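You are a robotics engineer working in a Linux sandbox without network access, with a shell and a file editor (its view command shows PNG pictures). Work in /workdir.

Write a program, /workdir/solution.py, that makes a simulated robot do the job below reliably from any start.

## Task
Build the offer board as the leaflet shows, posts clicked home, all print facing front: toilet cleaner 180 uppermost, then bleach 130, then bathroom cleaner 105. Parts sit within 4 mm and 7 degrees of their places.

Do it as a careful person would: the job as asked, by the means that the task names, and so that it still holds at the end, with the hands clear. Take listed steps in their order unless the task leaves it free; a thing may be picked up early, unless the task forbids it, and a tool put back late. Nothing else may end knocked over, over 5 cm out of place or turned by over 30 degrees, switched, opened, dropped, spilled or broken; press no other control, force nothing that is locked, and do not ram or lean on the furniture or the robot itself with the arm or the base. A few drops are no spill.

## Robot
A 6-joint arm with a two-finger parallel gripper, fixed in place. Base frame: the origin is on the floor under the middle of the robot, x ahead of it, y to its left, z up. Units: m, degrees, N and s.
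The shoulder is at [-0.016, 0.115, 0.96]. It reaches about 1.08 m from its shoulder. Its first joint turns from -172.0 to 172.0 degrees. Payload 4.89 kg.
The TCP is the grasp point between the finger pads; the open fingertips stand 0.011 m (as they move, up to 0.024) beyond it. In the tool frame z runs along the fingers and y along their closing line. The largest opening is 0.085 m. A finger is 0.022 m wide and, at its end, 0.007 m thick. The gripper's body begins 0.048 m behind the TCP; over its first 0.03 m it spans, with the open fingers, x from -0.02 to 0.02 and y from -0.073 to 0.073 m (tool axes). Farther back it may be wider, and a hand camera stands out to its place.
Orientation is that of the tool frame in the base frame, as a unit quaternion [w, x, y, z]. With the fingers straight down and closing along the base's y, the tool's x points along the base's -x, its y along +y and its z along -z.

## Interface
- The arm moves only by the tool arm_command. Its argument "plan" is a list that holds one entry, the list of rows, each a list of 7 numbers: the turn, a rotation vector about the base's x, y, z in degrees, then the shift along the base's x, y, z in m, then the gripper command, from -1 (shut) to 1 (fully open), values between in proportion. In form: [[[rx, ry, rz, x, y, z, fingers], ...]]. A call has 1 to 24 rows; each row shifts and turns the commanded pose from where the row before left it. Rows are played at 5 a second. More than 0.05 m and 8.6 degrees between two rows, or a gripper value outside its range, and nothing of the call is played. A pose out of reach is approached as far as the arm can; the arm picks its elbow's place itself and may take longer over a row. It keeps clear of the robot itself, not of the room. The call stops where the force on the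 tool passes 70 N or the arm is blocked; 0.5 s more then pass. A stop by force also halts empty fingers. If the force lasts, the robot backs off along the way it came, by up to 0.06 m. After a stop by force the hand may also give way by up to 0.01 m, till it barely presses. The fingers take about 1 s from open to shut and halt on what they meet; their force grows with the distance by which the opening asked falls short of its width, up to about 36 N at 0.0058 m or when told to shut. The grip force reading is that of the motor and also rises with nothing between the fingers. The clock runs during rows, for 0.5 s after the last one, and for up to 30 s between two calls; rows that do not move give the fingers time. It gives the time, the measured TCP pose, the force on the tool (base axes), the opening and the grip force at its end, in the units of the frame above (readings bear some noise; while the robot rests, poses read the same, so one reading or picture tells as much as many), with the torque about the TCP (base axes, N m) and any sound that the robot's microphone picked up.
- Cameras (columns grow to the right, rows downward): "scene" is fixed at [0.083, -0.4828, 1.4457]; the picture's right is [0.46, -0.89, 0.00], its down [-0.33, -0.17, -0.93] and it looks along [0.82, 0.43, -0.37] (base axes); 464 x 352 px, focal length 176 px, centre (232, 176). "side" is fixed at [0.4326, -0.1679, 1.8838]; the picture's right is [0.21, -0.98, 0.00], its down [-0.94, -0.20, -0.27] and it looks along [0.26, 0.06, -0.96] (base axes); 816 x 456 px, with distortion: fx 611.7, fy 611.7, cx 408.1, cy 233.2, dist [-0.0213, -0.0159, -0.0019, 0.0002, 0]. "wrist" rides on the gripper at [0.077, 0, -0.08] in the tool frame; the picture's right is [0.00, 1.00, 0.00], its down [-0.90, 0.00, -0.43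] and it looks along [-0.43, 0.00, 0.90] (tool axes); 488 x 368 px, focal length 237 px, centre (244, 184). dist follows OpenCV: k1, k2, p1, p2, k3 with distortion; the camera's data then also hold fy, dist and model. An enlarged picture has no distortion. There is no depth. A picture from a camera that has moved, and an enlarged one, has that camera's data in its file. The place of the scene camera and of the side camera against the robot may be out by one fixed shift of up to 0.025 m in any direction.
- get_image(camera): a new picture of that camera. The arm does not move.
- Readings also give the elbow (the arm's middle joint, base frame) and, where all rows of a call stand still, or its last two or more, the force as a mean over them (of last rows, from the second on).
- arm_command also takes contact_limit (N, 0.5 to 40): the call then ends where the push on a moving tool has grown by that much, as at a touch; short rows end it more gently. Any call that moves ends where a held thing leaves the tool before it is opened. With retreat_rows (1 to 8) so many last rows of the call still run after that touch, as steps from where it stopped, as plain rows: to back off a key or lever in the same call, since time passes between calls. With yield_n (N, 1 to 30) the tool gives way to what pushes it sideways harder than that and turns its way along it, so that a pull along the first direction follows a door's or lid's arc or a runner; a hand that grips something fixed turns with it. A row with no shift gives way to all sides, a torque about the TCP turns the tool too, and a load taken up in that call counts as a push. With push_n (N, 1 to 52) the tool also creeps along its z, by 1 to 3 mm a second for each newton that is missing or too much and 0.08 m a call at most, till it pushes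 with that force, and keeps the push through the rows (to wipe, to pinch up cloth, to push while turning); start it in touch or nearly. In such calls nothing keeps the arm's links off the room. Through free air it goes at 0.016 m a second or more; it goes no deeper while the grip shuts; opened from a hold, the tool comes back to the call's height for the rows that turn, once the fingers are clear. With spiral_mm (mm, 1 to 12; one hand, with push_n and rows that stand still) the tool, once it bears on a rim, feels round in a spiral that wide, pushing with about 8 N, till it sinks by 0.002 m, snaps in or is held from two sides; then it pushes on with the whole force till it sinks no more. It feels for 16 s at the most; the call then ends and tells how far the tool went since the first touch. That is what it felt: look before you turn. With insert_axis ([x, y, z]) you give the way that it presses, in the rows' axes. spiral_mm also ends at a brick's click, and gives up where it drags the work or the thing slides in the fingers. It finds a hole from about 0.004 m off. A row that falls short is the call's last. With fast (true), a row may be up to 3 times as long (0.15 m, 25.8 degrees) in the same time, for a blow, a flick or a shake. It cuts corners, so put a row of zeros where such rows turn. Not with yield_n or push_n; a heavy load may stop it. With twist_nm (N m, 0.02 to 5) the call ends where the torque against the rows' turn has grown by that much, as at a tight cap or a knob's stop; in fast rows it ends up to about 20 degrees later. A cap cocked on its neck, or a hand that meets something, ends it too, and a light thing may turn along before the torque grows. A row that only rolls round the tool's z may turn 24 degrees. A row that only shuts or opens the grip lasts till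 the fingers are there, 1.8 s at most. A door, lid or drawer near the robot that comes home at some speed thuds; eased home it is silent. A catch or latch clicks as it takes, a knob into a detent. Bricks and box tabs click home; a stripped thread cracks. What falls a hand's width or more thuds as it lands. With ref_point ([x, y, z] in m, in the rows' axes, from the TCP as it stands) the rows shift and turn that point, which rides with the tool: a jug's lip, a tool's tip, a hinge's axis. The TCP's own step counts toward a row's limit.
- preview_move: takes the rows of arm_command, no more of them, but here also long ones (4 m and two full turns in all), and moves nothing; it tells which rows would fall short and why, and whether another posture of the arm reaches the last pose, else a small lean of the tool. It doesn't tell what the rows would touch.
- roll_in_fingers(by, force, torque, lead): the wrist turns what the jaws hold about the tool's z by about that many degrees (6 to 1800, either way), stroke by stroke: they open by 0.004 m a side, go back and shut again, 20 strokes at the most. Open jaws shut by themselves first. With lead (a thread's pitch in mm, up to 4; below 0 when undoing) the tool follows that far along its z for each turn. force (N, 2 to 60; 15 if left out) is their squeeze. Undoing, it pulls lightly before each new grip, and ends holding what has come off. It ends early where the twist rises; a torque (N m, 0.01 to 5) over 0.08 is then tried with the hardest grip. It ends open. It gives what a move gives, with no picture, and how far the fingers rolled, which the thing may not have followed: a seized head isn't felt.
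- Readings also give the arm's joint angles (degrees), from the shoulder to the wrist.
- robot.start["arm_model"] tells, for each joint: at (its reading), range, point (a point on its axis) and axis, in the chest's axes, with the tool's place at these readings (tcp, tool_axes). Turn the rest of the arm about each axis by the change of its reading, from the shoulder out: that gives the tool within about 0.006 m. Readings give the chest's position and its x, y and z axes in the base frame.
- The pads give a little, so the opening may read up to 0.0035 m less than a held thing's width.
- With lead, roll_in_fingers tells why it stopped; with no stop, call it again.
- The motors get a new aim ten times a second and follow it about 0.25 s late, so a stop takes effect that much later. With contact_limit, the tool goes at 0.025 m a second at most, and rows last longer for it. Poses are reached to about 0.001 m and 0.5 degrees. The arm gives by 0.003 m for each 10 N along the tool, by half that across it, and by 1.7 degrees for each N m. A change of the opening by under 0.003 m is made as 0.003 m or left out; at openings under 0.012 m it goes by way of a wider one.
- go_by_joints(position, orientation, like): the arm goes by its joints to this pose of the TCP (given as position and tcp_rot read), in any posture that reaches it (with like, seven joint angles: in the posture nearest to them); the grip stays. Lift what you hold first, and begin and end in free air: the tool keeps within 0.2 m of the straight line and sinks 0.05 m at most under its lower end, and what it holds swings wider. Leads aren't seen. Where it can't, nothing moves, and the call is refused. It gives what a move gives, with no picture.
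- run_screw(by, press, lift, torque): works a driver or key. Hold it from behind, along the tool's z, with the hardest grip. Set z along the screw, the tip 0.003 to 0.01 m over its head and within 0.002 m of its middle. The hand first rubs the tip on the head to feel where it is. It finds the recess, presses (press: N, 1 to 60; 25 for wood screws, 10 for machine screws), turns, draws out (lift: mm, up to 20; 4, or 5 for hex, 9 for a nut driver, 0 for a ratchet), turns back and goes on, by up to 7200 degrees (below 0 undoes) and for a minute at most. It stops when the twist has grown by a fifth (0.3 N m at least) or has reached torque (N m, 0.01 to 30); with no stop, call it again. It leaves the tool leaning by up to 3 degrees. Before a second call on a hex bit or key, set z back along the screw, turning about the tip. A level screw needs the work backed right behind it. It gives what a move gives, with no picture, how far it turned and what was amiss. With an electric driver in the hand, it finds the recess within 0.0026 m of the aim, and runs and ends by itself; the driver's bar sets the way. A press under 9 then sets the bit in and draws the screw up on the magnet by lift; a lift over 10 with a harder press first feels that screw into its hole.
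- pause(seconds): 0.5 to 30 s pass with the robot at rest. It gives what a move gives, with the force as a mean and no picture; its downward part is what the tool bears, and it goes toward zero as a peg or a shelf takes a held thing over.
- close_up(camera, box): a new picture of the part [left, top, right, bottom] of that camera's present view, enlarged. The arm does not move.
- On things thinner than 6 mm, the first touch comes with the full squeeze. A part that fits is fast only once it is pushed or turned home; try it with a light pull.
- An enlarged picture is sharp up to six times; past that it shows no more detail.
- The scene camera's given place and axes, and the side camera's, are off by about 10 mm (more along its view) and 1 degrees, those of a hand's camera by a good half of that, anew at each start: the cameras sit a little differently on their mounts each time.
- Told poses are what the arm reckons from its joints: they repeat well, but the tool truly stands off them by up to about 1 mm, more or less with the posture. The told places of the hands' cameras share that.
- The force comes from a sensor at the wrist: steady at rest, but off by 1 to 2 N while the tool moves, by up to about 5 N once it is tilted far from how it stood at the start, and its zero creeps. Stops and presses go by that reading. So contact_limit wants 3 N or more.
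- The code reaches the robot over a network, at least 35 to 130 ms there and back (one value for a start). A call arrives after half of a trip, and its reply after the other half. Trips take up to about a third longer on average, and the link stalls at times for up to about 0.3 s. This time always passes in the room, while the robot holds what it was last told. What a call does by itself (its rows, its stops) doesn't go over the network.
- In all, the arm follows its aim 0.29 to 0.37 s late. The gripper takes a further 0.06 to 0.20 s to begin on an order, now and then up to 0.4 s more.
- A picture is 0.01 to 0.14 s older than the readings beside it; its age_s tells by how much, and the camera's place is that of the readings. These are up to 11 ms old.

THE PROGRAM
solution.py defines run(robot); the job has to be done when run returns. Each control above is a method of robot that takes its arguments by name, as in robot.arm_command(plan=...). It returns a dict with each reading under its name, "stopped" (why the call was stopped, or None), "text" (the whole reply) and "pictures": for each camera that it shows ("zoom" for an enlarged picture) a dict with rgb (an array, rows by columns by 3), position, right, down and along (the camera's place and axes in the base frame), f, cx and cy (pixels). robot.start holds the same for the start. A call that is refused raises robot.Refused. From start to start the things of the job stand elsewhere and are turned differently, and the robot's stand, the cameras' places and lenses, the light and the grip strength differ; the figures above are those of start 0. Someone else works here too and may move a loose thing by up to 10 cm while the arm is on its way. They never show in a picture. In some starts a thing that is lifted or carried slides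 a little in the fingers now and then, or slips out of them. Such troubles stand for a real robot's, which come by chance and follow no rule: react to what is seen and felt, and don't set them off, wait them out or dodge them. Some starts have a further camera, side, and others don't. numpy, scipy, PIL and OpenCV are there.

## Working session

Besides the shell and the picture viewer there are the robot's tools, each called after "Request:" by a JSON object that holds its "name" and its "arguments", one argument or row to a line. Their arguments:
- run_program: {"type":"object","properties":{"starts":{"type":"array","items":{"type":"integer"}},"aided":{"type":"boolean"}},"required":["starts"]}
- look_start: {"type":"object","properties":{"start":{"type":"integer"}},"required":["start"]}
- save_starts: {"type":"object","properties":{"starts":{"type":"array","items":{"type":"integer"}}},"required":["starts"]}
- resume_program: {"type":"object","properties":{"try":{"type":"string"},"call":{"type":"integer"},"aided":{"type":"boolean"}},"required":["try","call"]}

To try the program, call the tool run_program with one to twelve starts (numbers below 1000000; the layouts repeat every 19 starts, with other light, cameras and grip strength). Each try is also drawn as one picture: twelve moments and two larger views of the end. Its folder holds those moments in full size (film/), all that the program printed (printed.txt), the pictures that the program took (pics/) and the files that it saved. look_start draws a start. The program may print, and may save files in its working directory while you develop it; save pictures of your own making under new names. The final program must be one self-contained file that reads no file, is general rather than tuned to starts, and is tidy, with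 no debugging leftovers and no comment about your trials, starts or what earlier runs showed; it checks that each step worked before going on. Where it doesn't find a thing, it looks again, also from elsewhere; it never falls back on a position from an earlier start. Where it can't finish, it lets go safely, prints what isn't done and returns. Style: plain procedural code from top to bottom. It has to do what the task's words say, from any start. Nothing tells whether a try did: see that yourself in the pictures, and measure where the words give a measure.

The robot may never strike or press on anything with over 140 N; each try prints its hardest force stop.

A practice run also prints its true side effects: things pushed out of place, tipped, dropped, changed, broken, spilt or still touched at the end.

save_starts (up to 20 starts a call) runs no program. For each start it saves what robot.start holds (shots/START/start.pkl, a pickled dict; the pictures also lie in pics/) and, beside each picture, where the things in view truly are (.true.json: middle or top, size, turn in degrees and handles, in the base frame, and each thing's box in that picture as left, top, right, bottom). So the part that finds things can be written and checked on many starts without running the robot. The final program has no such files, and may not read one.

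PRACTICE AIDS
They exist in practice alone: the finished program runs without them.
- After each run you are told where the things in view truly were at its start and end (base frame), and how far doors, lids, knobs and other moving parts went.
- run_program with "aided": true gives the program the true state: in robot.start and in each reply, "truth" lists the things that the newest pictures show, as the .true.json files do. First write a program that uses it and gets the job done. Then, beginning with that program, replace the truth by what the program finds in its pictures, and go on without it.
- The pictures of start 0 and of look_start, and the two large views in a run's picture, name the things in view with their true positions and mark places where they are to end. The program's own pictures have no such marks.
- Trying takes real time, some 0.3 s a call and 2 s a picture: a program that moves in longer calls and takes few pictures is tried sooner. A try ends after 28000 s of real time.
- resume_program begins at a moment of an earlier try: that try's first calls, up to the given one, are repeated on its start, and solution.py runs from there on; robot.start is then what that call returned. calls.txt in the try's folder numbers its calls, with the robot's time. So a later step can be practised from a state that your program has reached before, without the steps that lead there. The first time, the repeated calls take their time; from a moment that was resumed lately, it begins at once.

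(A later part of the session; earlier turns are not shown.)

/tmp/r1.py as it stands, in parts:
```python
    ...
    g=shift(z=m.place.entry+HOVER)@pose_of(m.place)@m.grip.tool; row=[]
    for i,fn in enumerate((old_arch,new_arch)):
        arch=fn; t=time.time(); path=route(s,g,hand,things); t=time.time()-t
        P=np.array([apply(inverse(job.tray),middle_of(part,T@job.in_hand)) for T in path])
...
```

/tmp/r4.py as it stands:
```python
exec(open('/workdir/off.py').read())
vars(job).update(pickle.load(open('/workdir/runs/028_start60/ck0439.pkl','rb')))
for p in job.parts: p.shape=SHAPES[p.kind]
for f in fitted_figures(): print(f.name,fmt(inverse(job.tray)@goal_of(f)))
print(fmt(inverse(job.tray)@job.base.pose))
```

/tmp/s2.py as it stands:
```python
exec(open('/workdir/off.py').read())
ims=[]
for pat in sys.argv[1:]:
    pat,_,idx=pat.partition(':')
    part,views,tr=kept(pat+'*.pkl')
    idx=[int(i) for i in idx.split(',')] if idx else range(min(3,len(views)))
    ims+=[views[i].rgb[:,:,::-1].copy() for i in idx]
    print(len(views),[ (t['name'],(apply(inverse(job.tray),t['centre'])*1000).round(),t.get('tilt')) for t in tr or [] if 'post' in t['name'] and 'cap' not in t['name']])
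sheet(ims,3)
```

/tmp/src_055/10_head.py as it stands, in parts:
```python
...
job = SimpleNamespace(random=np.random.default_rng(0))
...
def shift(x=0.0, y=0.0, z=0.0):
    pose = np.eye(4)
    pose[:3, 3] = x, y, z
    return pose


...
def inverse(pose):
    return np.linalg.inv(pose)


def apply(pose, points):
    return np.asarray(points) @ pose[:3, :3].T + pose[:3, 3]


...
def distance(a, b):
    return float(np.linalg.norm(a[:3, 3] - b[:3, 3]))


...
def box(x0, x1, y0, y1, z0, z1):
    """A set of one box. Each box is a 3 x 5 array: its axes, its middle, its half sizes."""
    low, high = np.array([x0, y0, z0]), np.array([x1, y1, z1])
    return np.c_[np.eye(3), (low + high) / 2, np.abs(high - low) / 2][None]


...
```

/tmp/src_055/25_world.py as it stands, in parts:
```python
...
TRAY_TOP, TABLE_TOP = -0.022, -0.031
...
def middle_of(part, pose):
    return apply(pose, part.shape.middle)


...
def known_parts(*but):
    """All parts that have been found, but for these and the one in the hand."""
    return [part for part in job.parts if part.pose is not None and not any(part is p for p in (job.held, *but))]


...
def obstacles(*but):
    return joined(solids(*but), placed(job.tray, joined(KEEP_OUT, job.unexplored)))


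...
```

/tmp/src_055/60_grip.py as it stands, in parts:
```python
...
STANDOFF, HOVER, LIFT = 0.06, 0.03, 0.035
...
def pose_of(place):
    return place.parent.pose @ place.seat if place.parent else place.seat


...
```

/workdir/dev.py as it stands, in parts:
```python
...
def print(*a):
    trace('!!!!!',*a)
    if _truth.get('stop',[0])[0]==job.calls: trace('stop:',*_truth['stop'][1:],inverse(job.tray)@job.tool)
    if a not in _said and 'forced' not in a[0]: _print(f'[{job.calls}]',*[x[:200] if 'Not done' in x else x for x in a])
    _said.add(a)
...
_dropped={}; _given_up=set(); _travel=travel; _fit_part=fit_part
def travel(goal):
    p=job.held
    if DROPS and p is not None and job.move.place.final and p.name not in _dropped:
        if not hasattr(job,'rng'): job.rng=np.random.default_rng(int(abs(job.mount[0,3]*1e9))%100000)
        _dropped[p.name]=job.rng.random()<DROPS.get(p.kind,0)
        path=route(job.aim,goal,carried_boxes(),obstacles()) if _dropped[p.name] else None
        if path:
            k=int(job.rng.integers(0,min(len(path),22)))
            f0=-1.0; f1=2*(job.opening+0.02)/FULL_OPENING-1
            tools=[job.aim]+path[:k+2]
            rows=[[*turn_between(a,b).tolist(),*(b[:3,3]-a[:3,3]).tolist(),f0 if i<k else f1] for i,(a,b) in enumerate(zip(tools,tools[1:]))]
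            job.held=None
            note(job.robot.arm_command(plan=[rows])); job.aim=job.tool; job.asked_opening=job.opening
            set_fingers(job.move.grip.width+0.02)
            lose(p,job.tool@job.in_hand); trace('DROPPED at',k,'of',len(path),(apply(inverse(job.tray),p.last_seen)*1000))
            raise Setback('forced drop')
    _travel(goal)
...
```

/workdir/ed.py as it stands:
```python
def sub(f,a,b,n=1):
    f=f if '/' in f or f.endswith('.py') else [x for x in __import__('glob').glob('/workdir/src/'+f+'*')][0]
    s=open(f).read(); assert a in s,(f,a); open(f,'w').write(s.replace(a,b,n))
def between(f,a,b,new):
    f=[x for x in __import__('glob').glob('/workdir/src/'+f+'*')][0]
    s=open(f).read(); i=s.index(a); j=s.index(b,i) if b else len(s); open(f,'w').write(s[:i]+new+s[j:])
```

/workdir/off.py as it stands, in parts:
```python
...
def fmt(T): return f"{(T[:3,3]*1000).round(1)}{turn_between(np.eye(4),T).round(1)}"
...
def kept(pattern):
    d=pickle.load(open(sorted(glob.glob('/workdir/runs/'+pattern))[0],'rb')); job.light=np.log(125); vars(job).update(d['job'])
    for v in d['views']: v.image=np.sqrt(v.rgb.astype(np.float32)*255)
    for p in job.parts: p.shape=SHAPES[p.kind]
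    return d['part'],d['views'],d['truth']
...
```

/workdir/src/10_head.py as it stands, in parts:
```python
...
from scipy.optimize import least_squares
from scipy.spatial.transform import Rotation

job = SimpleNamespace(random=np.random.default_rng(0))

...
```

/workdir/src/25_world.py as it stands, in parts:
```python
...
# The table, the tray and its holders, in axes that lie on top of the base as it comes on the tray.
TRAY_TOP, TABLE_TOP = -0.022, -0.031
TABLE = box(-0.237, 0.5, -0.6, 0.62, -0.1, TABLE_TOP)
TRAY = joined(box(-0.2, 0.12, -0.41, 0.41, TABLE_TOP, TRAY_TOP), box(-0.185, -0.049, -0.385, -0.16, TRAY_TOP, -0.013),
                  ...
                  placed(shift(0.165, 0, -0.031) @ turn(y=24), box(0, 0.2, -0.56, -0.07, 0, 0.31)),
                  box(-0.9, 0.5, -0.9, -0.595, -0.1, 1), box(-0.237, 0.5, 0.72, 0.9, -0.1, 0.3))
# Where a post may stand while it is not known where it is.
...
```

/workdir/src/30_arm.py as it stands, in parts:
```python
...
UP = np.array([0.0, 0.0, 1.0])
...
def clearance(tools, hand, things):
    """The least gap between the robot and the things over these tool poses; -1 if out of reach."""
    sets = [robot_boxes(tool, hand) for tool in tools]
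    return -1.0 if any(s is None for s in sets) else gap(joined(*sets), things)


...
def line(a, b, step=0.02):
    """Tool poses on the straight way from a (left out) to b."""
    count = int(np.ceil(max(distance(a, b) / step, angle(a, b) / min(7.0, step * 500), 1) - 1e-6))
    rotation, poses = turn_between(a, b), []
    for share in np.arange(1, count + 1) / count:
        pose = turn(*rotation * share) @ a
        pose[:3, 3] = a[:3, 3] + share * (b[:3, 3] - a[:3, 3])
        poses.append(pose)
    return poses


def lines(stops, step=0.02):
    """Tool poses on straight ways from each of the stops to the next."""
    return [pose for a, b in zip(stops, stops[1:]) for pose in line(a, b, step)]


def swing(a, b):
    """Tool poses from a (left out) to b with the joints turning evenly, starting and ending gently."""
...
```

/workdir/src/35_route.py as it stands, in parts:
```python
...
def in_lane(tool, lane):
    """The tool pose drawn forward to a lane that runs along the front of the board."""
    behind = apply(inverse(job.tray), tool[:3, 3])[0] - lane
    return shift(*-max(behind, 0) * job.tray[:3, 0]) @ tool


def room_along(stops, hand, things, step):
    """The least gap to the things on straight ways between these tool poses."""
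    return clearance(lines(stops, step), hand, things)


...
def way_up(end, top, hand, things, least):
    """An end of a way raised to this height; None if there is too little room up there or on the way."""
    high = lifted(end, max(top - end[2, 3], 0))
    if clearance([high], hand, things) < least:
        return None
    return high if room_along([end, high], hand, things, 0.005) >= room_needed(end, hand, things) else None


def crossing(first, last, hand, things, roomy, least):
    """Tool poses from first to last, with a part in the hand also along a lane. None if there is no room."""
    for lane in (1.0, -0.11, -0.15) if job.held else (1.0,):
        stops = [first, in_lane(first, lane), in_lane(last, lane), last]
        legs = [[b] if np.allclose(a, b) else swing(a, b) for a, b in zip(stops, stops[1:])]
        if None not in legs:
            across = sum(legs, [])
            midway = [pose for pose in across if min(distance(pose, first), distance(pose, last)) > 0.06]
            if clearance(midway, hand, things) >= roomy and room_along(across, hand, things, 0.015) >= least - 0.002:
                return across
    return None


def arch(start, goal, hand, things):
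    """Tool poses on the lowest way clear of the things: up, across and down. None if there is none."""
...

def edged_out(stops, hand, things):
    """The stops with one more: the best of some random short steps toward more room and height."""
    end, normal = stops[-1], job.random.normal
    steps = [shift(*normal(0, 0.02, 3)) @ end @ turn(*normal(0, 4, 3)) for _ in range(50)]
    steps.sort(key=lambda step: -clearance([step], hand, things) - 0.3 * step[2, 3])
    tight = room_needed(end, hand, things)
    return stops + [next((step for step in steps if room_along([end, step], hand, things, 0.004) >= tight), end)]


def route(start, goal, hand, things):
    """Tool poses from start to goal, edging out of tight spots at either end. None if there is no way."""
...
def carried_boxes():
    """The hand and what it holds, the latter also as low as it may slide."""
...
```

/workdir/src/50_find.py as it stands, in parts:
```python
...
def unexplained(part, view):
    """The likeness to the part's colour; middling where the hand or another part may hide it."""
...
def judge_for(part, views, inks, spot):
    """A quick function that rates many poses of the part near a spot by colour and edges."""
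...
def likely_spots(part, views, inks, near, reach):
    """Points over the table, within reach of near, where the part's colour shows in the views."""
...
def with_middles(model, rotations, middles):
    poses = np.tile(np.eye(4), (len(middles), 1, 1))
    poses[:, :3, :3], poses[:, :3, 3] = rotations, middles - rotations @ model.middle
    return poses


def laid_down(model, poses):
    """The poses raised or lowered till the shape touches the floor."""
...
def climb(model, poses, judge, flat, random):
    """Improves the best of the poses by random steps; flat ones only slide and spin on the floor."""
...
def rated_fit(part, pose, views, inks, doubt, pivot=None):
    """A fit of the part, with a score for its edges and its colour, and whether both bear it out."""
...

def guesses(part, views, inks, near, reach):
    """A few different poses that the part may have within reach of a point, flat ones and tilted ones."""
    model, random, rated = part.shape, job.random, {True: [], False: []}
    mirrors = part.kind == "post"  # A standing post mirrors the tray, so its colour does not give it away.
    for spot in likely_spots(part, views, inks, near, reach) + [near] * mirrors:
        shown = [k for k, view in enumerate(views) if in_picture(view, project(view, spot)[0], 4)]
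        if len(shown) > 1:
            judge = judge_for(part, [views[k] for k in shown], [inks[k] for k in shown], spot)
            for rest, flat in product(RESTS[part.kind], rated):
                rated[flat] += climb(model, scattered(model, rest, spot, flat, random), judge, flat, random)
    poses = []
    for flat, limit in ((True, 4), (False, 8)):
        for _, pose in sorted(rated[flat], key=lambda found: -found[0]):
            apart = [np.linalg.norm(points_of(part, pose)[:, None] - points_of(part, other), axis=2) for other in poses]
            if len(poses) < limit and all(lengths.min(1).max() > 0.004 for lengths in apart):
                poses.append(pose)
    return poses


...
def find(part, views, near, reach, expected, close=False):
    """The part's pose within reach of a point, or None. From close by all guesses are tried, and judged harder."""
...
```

View /workdir/view/a.png

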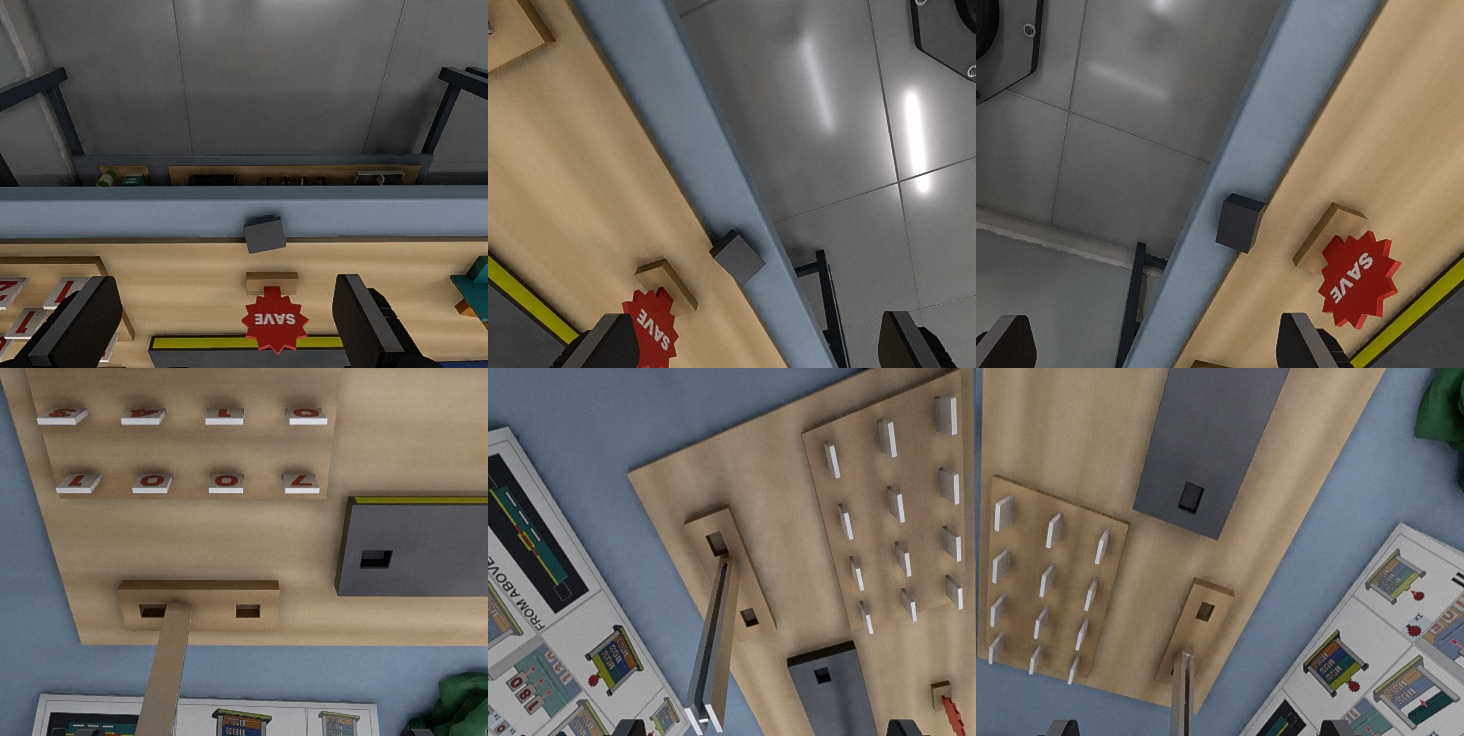

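```bash
cd /workdir && python /tmp/s2.py 055_start130/k0064_search 055_start130/k0098_search:2,3,4 | cut -c1-100; grep -E "inspected left post" runs/055_start130/log.txt | cut -c1-100
```

```text
3 []
7 []
[71] inspected left post [-185.1  146.3  -26.3][ 76.5  46.3 -53.4] sure
[78] inspected left post LOST
[85] inspected left post LOST
[105] inspected left post LOST
[107] inspected left post LOST
[109] inspected left post LOST
[136] inspected left post LOST
[143] inspected left post LOST
[171] inspected left post LOST
```

View /workdir/view/a.png

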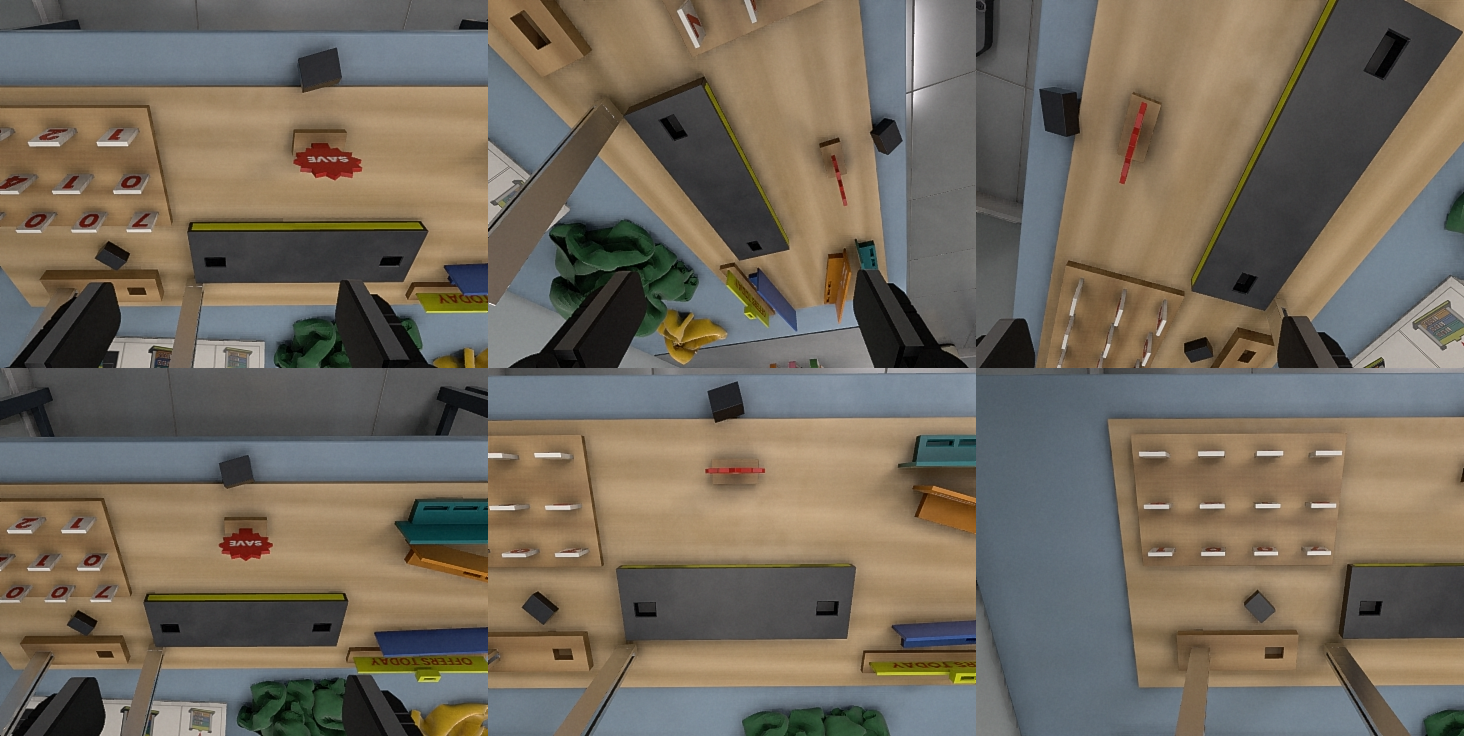

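```bash
cd /workdir && cat > /tmp/t4.py <<'EOF'
exec(open('ed.py').read())
sub('50','''def guesses(part, views, inks, near, reach):''','''def standing_guesses(post, views, inks, near, reach):
    """Where a post may stand on its end. It then mirrors the tray, so only its edges give it away."""
    x, y = (grid.ravel() for grid in np.meshgrid(np.arange(-0.1, 0.14, 0.004), np.arange(-0.4, 0.25, 0.004)))
    spots = apply(job.tray, np.c_[x, y, 0 * x])
    spots = spots[np.linalg.norm((spots - near)[:, :2], axis=1) < reach]
    if not len(spots):
        return []
    yaws = Rotation.from_rotvec(job.random.uniform(0, np.pi, (len(spots), 1)) * UP).as_matrix()
    poses = laid_down(post.shape, with_middles(post.shape, yaws, spots))
    rated = climb(post.shape, poses, judge_for(post, views, inks, spots.mean(0)), True, job.random)
    return [pose for _, pose in rated[:3]]


def guesses(part, views, inks, near, reach):''')
sub('50','''    mirrors = part.kind == "post"  # A standing post mirrors the tray, so its colour does not give it away.
    for spot in likely_spots(part, views, inks, near, reach) + [near] * mirrors:
''','''    for spot in likely_spots(part, views, inks, near, reach) + [near] * (part.kind == "post"):
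''')
sub('50','''                poses.append(pose)
    return poses
''','''                poses.append(pose)
    return poses + standing_guesses(part, views, inks, near, reach) if part.kind == "post" else poses
''')
EOF
python /tmp/t4.py; cat > /tmp/g1.py <<'EOF'
exec(open('/workdir/off.py').read())
np.set_printoptions(precision=0)
for a in sys.argv[1:]:
    part,views,tr=kept(a+'*.pkl'); job.held=None; job.refuted=[]
    near,reach=(job.tray[:3,3],1.0) if len(views)>3 else (apply(job.tray,(-0.09,-0.07,-0.01)) if '130' in a else part.last_seen,0.2)
    inks=[unexplained(part,v) for v in views]; t=time.time()
    G=standing_guesses(part,views,inks,near,reach); t=time.time()-t
    print(a,len(views),f'{t:.1f}s',[(str((inverse(job.tray)@f.pose)[:3,3]*1000),round(f.support,2),round(f.contrast,2),round(f.score),bool(f.good)) for f in [rated_fit(part,p,views,inks,(2,2,2,4,4,4)) for p in G]])
    p=find(part,views,near,reach,[]); print('    ->',p is not None and fmt(inverse(job.tray)@p))
EOF
python /tmp/g1.py 055_start130/k{0064,0098,0129}_search 055_start140/k{0138,0151,0170}_search
```

```text
055_start130/k0064_search 3 0.3s [('[  61. -145.  -20.]', 0.65, 0.27, 27, True), ('[  61. -145.  -20.]', 0.65, 0.27, 27, True), ('[  61. -143.  -21.]', 0.62, 0.25, 31, True)]
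    -> [  62. -145.  -20.][ 0. -0.  1.]
055_start130/k0098_search 7 1.0s [('[  62. -145.  -20.]', 0.63, 0.25, 43, True), ('[  62. -145.  -20.]', 0.62, 0.25, 42, True), ('[  62. -145.  -20.]', 0.62, 0.25, 42, True)]
    -> [  62. -145.  -20.][-0. -0.  1.]
055_start130/k0129_search 9 1.5s [('[  62. -145.  -19.]', 0.63, 0.17, 67, True), ('[  62. -145.  -19.]', 0.63, 0.17, 67, True), ('[  62. -145.  -19.]', 0.63, 0.17, 66, True)]
    -> [  62. -145.  -19.][   0.   -0. -179.]
055_start140/k0138_search 3 0.3s [('[  57. -292.   -3.]', 0.63, 0.21, 43, True), ('[  57. -292.   -3.]', 0.63, 0.2, 43, True), ('[  59. -294.   -3.]', 0.48, 0.18, 34, True)]
    -> [  57. -292.   -3.][  0.   0. 174.]
055_start140/k0151_search 7 1.0s [('[ -0. 111.   1.]', 0.61, -0.01, 52, False), ('[ -1. 111.  -0.]', 0.58, 0.07, 54, False), ('[ -1. 111.  -0.]', 0.59, 0.07, 55, False)]
    -> [188. 588.  10.][-102.  -34.  119.]
055_start140/k0170_search 9 1.4s [('[  57. -292.   -2.]', 0.58, 0.19, 57, True), ('[  57. -292.   -2.]', 0.58, 0.22, 57, True), ('[  57. -292.   -2.]', 0.58, 0.19, 57, True)]
    -> [  57. -292.   -2.][-0. -0. -6.]
```

```bash
cd /workdir && python - <<'EOF'
exec(open('ed.py').read())
sub('50','''    spots = spots[np.linalg.norm((spots - near)[:, :2], axis=1) < reach]
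''','''    spots = spots[np.linalg.norm((spots - near)[:, :2], axis=1) < reach]
    for twin in (part for part in known_parts(post) if part.kind == "post"):
        spots = spots[np.linalg.norm((spots - twin.pose[:3, 3])[:, :2], axis=1) > 0.02]
''')
EOF
python /tmp/g1.py 055_start140/k0151_search; grep -E "move toilet|DROPPED" runs/055_start131/log.txt | tail -2 | sed -E 's/  */ /g; s/\[ /[/g' | cut -c1-200;  cat > /tmp/r3.py <<'EOF'
exec(open('/workdir/off.py').read())
np.set_printoptions(precision=0)
for f in sorted(glob.glob('/workdir/runs/055_start131/k04*before*'))[-1:]:
    part,views,tr=kept(f[14:]); m=job.move
    job.in_hand=inverse(m.grip.tool); job.held=part; job.opening=m.grip.width; job.asked_opening=0
    job.tool=job.aim=shift(z=LIFT)@part.pose@m.grip.tool
    hand,things=carried_boxes(),obstacles()
    g=shift(z=m.place.entry+HOVER)@pose_of(m.place)@m.grip.tool
    for T in route(job.aim,g,hand,things)[::3]:
        P=inverse(job.tray)@T@job.in_hand; print(P[:3,3]*1000,round(np.degrees(np.arctan2(P[1,0],P[0,0]))),end='; ')
EOF
python /tmp/r3.py
```

```text
055_start140/k0151_search 7 1.1s [('[  57. -292.   -5.]', 0.65, 0.24, 36, True), ('[22. 95.  0.]', 0.39, -0.01, 11, False), ('[ 14. 101.   2.]', 0.39, -0.05, 7, False)]
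    -> [  57. -292.   -5.][ 0. -0. -1.]
[486] move toilet cleaner panel [-206.8 380.2 -22. ][0. -0. -179.8] sure err[1. 0. -0.] tilt 0/0 0.222 [0. 18. 48.9][127.3 127.3 -0. ] to final
[495] DROPPED at 3 of 50 [-193.2 380.5 162.6]
[-207.  380.   38.] -180; [-207.  380.  113.] -180; [-207.  380.  188.] -180; [-203.  378.  214.] 178; [-191.  370.  216.] 172; [-174.  358.  219.] 163; [-150.  340.  224.] 151; [-121.  312.  229.] 135; [-90. 274. 235.] 115; [-60. 228. 240.] 94; [-35. 177. 245.] 72; [-18. 127. 248.] 51; [ -9.  84. 250.] 34; [ -3.  51. 252.] 20; [ -1.  26. 252.] 11; [ -0.   9. 253.] 4; [  0.  -0. 253.] 0; 
```

```bash
cd /workdir && cat > /tmp/t5.py <<'EOF'
exec(open('ed.py').read())
sub('35','''def travel(goal):
    """Takes the hand through free air to the goal, feeling its way where it passes near things."""
    hand, things = carried_boxes(), obstacles()
    path = route(job.aim, goal, hand, things)
''','''def route_off_the_edge(start, goal, hand, things):
    """A route on which a part from near the table's front edge is first drawn in, low down. Else None."""
    ahead = -0.105 - apply(inverse(job.tray), middle_of(job.held, start @ job.in_hand))[0]
    for top in np.arange(start[2, 3], min(start[2, 3] + 0.09, goal[2, 3] - 0.05), 0.02) if ahead > 0.02 else ():
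        if (high := way_up(start, top, hand, things, 0.018)) is not None:
            inside = shift(*ahead * job.tray[:3, 0]) @ high
            if room_along([high, inside], hand, things, 0.015) >= 0.018 and (path := arch(inside, goal, hand, things)):
                return lines([start, high, inside], 0.025) + path
    return None


def travel(goal):
    """Takes the hand through free air to the goal, feeling its way where it passes near things."""
    hand, things = carried_boxes(), obstacles()
    path = job.held and route_off_the_edge(job.aim, goal, hand, things) or route(job.aim, goal, hand, things)
''')
s=open('/tmp/r1.py').read()
s=s.replace("for i,fn in enumerate((old_arch,new_arch)):","for i in (0,1):").replace("arch=fn; t=time.time(); path=route(s,g,hand,things)","t=time.time(); path=i and route_off_the_edge(s,g,hand,things) or route(s,g,hand,things)")
open('/tmp/r4.py','w').write(s)
EOF
python /tmp/t5.py; python /tmp/r4.py 036_start91 v | cut -c1-125; python /tmp/r4.py 036_start88;  python /tmp/r4.py 036_start93
```

```text
left post              | n=17 risk=0.00 zmax=0.16 zmean=0.15 0.1s | n=17 risk=0.00 zmax=0.16 zmean=0.15 0.1s
right post             | n=13 risk=0.00 zmax=0.15 zmean=0.14 0.0s | n=13 risk=0.00 zmax=0.15 zmean=0.14 0.0s
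bathroom cleaner panel | n=27 risk=1.30 zmax=0.26 zmean=0.18 0.2s | n=27 risk=1.30 zmax=0.26 zmean=0.18 0.2s
figure 1 for the bathr | n=18 risk=0.03 zmax=0.12 zmean=0.09 0.1s | n=18 risk=0.03 zmax=0.12 zmean=0.09 0.1s
figure 0 for the bathr | n=16 risk=0.00 zmax=0.12 zmean=0.09 0.0s | n=16 risk=0.00 zmax=0.12 zmean=0.09 0.0s
figure 5 for the bathr | n=27 risk=0.35 zmax=0.26 zmean=0.16 0.1s | n=27 risk=0.35 zmax=0.26 zmean=0.16 0.1s
bleach panel           | n=28 risk=1.13 zmax=0.26 zmean=0.16 0.2s | n=28 risk=1.13 zmax=0.26 zmean=0.16 0.2s
figure 1 for the bleac | n=23 risk=0.23 zmax=0.16 zmean=0.12 0.1s | n=23 risk=0.23 zmax=0.16 zmean=0.12 0.1s
figure 3 for the bleac | n=25 risk=0.23 zmax=0.16 zmean=0.12 0.1s | n=25 risk=0.23 zmax=0.16 zmean=0.12 0.1s
figure 0 for the bleac | n=28 risk=0.87 zmax=0.26 zmean=0.17 0.2s | n=28 risk=0.87 zmax=0.26 zmean=0.17 0.2s
toilet cleaner panel   | n=23 risk=1.61 zmax=0.27 zmean=0.18 0.1s | n=32 risk=1.56 zmax=0.28 zmean=0.15 0.1s
figure 1 for the toile | n=26 risk=0.18 zmax=0.22 zmean=0.15 0.1s | n=26 risk=0.18 zmax=0.22 zmean=0.15 0.1s
figure 8 for the toile | n=21 risk=0.20 zmax=0.22 zmean=0.15 0.1s | n=26 risk=0.17 zmax=0.22 zmean=0.14 0.1s
figure 0 for the toile | n=24 risk=0.31 zmax=0.26 zmean=0.17 0.2s | n=24 risk=0.31 zmax=0.26 zmean=0.17 0.2s
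header                 | n=59 risk=1.62 zmax=0.26 zmean=0.20 1.1s | n=59 risk=1.62 zmax=0.26 zmean=0.20 1.1s
cap of the left post   | n=38 risk=0.99 zmax=0.24 zmean=0.16 0.2s | n=38 risk=0.99 zmax=0.24 zmean=0.16 0.2s
cap of the right post  | n=31 risk=1.06 zmax=0.25 zmean=0.16 0.2s | n=35 risk=1.15 zmax=0.25 zmean=0.16 0.1s
star                   | n=16 risk=0.37 zmax=0.27 zmean=0.20 0.0s | n=20 risk=0.33 zmax=0.27 zmean=0.18 0.0s
[[460.      10.4675  73.0644]
 [482.      10.4498  75.1999]]
[[501.       6.4748  87.4823]
 [516.       7.7958  88.8092]]
[[469.      11.5901  83.3961]
 [493.       8.3929  85.3325]]
```

```bash
cd /workdir && cat > /tmp/t6.py <<'EOF'
exec(open('ed.py').read())
between('35','def crossing(','def edged_out(','''def crossings(first, last, hand, things, roomy, least):
    """The ways from first to last that have room: straight, and with a part in the hand also along lanes."""
    ways = []
    for lane in (1.0, -0.11, -0.15) if job.held else (1.0,):
        stops = [first, in_lane(first, lane), in_lane(last, lane), last]
        legs = [[b] if np.allclose(a, b) else swing(a, b) for a, b in zip(stops, stops[1:])]
        if None not in legs:
            across = sum(legs, [])
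            midway = [pose for pose in across if min(distance(pose, first), distance(pose, last)) > 0.06]
            if clearance(midway, hand, things) >= roomy and room_along(across, hand, things, 0.015) >= least - 0.002:
                ways.append(across)
    return ways


def fall_cost(path):
    """How badly the held part could fall on this way: from how high, and how near the table's front edge."""
    if job.held is None:
        return 0.0
    x, _, z = apply(inverse(job.tray), [middle_of(job.held, tool @ job.in_hand) for tool in path]).T
    heights = np.maximum(z - TABLE_TOP, 0.01)
    return float((ndtr((TABLE_FRONT - x) / (0.3 * heights)) + 0.2 * heights).sum())


def arch(start, goal, hand, things):
    """Tool poses on the lowest way clear of the things: up, across and down. None if there is none."""
    tops = min(start[2, 3], goal[2, 3]) + np.arange(0.0, 0.42, 0.02)
    for (roomy, least), top in product(((0.029, 0.018), (0.012, 0.01)), tops):
        first, last = (way_up(end, top, hand, things, least) for end in (start, goal))
        if first is None or last is None or not crossings(first, last, hand, things, roomy, least):
            continue
        firsts = [way_up(start, low, hand, things, least) for low in tops[tops < top]] if job.held else []
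        paths = [line(start, first, 0.025) + across + line(last, goal, 0.025)
                 for first in firsts + [first] if first is not None
                 for across in crossings(first, last, hand, things, roomy, least)]
        return min(paths, key=fall_cost)
    return None


''')
sub('35','''    path = job.held and route_off_the_edge(job.aim, goal, hand, things) or route(job.aim, goal, hand, things)
''','''    paths = route(job.aim, goal, hand, things), job.held and route_off_the_edge(job.aim, goal, hand, things)
    path = min(filter(None, paths), key=fall_cost, default=None)
''')
sub('10',"from scipy.spatial.transform import Rotation\n","from scipy.spatial.transform import Rotation\nfrom scipy.special import ndtr\n")
sub('25','''TRAY_TOP, TABLE_TOP = -0.022, -0.031
TABLE = box(-0.237, 0.5,''','''TRAY_TOP, TABLE_TOP, TABLE_FRONT = -0.022, -0.031, -0.237
TABLE = box(TABLE_FRONT, 0.5,''')
sub('25',"box(-0.237, 0.5, 0.72","box(TABLE_FRONT, 0.5, 0.72")
s=open('/tmp/r4.py').read()
s=s.replace("path=i and route_off_the_edge(s,g,hand,things) or route(s,g,hand,things)","path=min(filter(None,(route(s,g,hand,things),i and route_off_the_edge(s,g,hand,things))),key=fall_cost)")
open('/tmp/r4.py','w').write(s)
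EOF
python /tmp/t6.py; python /tmp/r4.py 036_start91 v | cut -c1-23,67-125; python /tmp/r4.py 036_start88;  python /tmp/r4.py 036_start93
```

```text
left post              | n=17 risk=0.00 zmax=0.16 zmean=0.15 0.1s
right post             | n=13 risk=0.00 zmax=0.15 zmean=0.14 0.0s
bathroom cleaner panel | n=26 risk=0.52 zmax=0.26 zmean=0.18 0.6s
figure 1 for the bathr | n=18 risk=0.03 zmax=0.12 zmean=0.09 0.1s
figure 0 for the bathr | n=16 risk=0.00 zmax=0.12 zmean=0.09 0.1s
figure 5 for the bathr | n=27 risk=0.35 zmax=0.26 zmean=0.16 0.6s
bleach panel           | n=27 risk=0.56 zmax=0.26 zmean=0.19 0.7s
figure 1 for the bleac | n=22 risk=0.10 zmax=0.16 zmean=0.14 0.2s
figure 3 for the bleac | n=24 risk=0.10 zmax=0.16 zmean=0.14 0.3s
figure 0 for the bleac | n=26 risk=0.31 zmax=0.26 zmean=0.17 0.5s
toilet cleaner panel   | n=30 risk=0.86 zmax=0.27 zmean=0.16 1.4s
figure 1 for the toile | n=26 risk=0.18 zmax=0.22 zmean=0.15 0.4s
figure 8 for the toile | n=21 risk=0.20 zmax=0.22 zmean=0.15 0.7s
figure 0 for the toile | n=24 risk=0.31 zmax=0.26 zmean=0.17 0.5s
header                 | n=59 risk=1.62 zmax=0.26 zmean=0.20 1.1s
cap of the left post   | n=38 risk=0.99 zmax=0.24 zmean=0.16 0.9s
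cap of the right post  | n=31 risk=0.50 zmax=0.24 zmean=0.18 1.1s
star                   | n=16 risk=0.37 zmax=0.27 zmean=0.20 0.1s
[[454.       7.7434  74
 [461.       7.0022  75
[[492.       4.2344  88.2938]
 [492.       4.2344  88.2938]]
[[449.       7.5417  82.0756]
 [455.       3.9839  82.7865]]
```

```bash
cd /workdir; ls; cat final.py; wc -l src/*; cmp solution.py /tmp/final_A.py
```

```text
__pycache__
build.sh
cal0.npy
dev.py
dl.sh
ed.py
exp.py
final.py
lg.sh
lib0.py
log.sh
main0.py
main1.py
meas.py
mont.py
off.py
orth.py
pics
runs
shots
solution.py
src
start0
view
import glob,re,ast,sys
text=''.join(open(f).read() for f in sorted(glob.glob('/workdir/src/*.py')))
lines=[l for l in text.split('\n') if not re.match(r'\s*(trace\(|keep\(|checkpoint\(\))',l)]
text='\n'.join(lines).rstrip()+'\n'
text=re.sub(r'\n+(# -{20,} [^\n]*)\n', r'\n\n\n\1\n', text)
open('/workdir/solution.py','w').write(text)
tree=ast.parse(text)
for i,l in enumerate(text.split('\n'),1):
    if len(l)>120: print('long',i,len(l),l.strip()[:70])
    if re.search(r'trace|checkpoint|_tb|truth|pickle|open\(',l): print('left',i,l)
loads={n.id for n in ast.walk(tree) if isinstance(n,ast.Name) and isinstance(n.ctx,ast.Load)}
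for n in tree.body:
    names=[n.name] if isinstance(n,(ast.FunctionDef,ast.ClassDef)) else [t.id for t in ast.walk(n) if isinstance(t,ast.Name) and isinstance(t.ctx,ast.Store)] if isinstance(n,ast.Assign) else [a.asname or a.name for a in n.names] if isinstance(n,(ast.Import,ast.ImportFrom)) else []
    for x in names:
        if x not in loads and x not in('run','_'): print('unused',x)
    if isinstance(n,ast.FunctionDef):
        st={t.id for t in ast.walk(n) if isinstance(t,ast.Name) and isinstance(t.ctx,ast.Store)}|{a.arg for a in n.args.args}
        ld={t.id for t in ast.walk(n) if isinstance(t,ast.Name) and isinstance(t.ctx,ast.Load)}
        for x in st-ld-{'_'}: print('unused local',n.name,x)
        tops={m.name for m in tree.body if isinstance(m,ast.FunctionDef)}
        for x in st&tops: print('shadows',n.name,x)
print(len(text.split('\n')),'lines')
   122 src/10_head.py
   108 src/20_shapes.py
   115 src/25_world.py
   161 src/30_arm.py
   155 src/35_route.py
   156 src/40_fit.py
    19 src/45_calibrate.py
   386 src/50_find.py
   205 src/55_survey.py
   229 src/60_grip.py
   336 src/70_handle.py
   122 src/75_figures.py
   152 src/80_main.py
  2266 total
```

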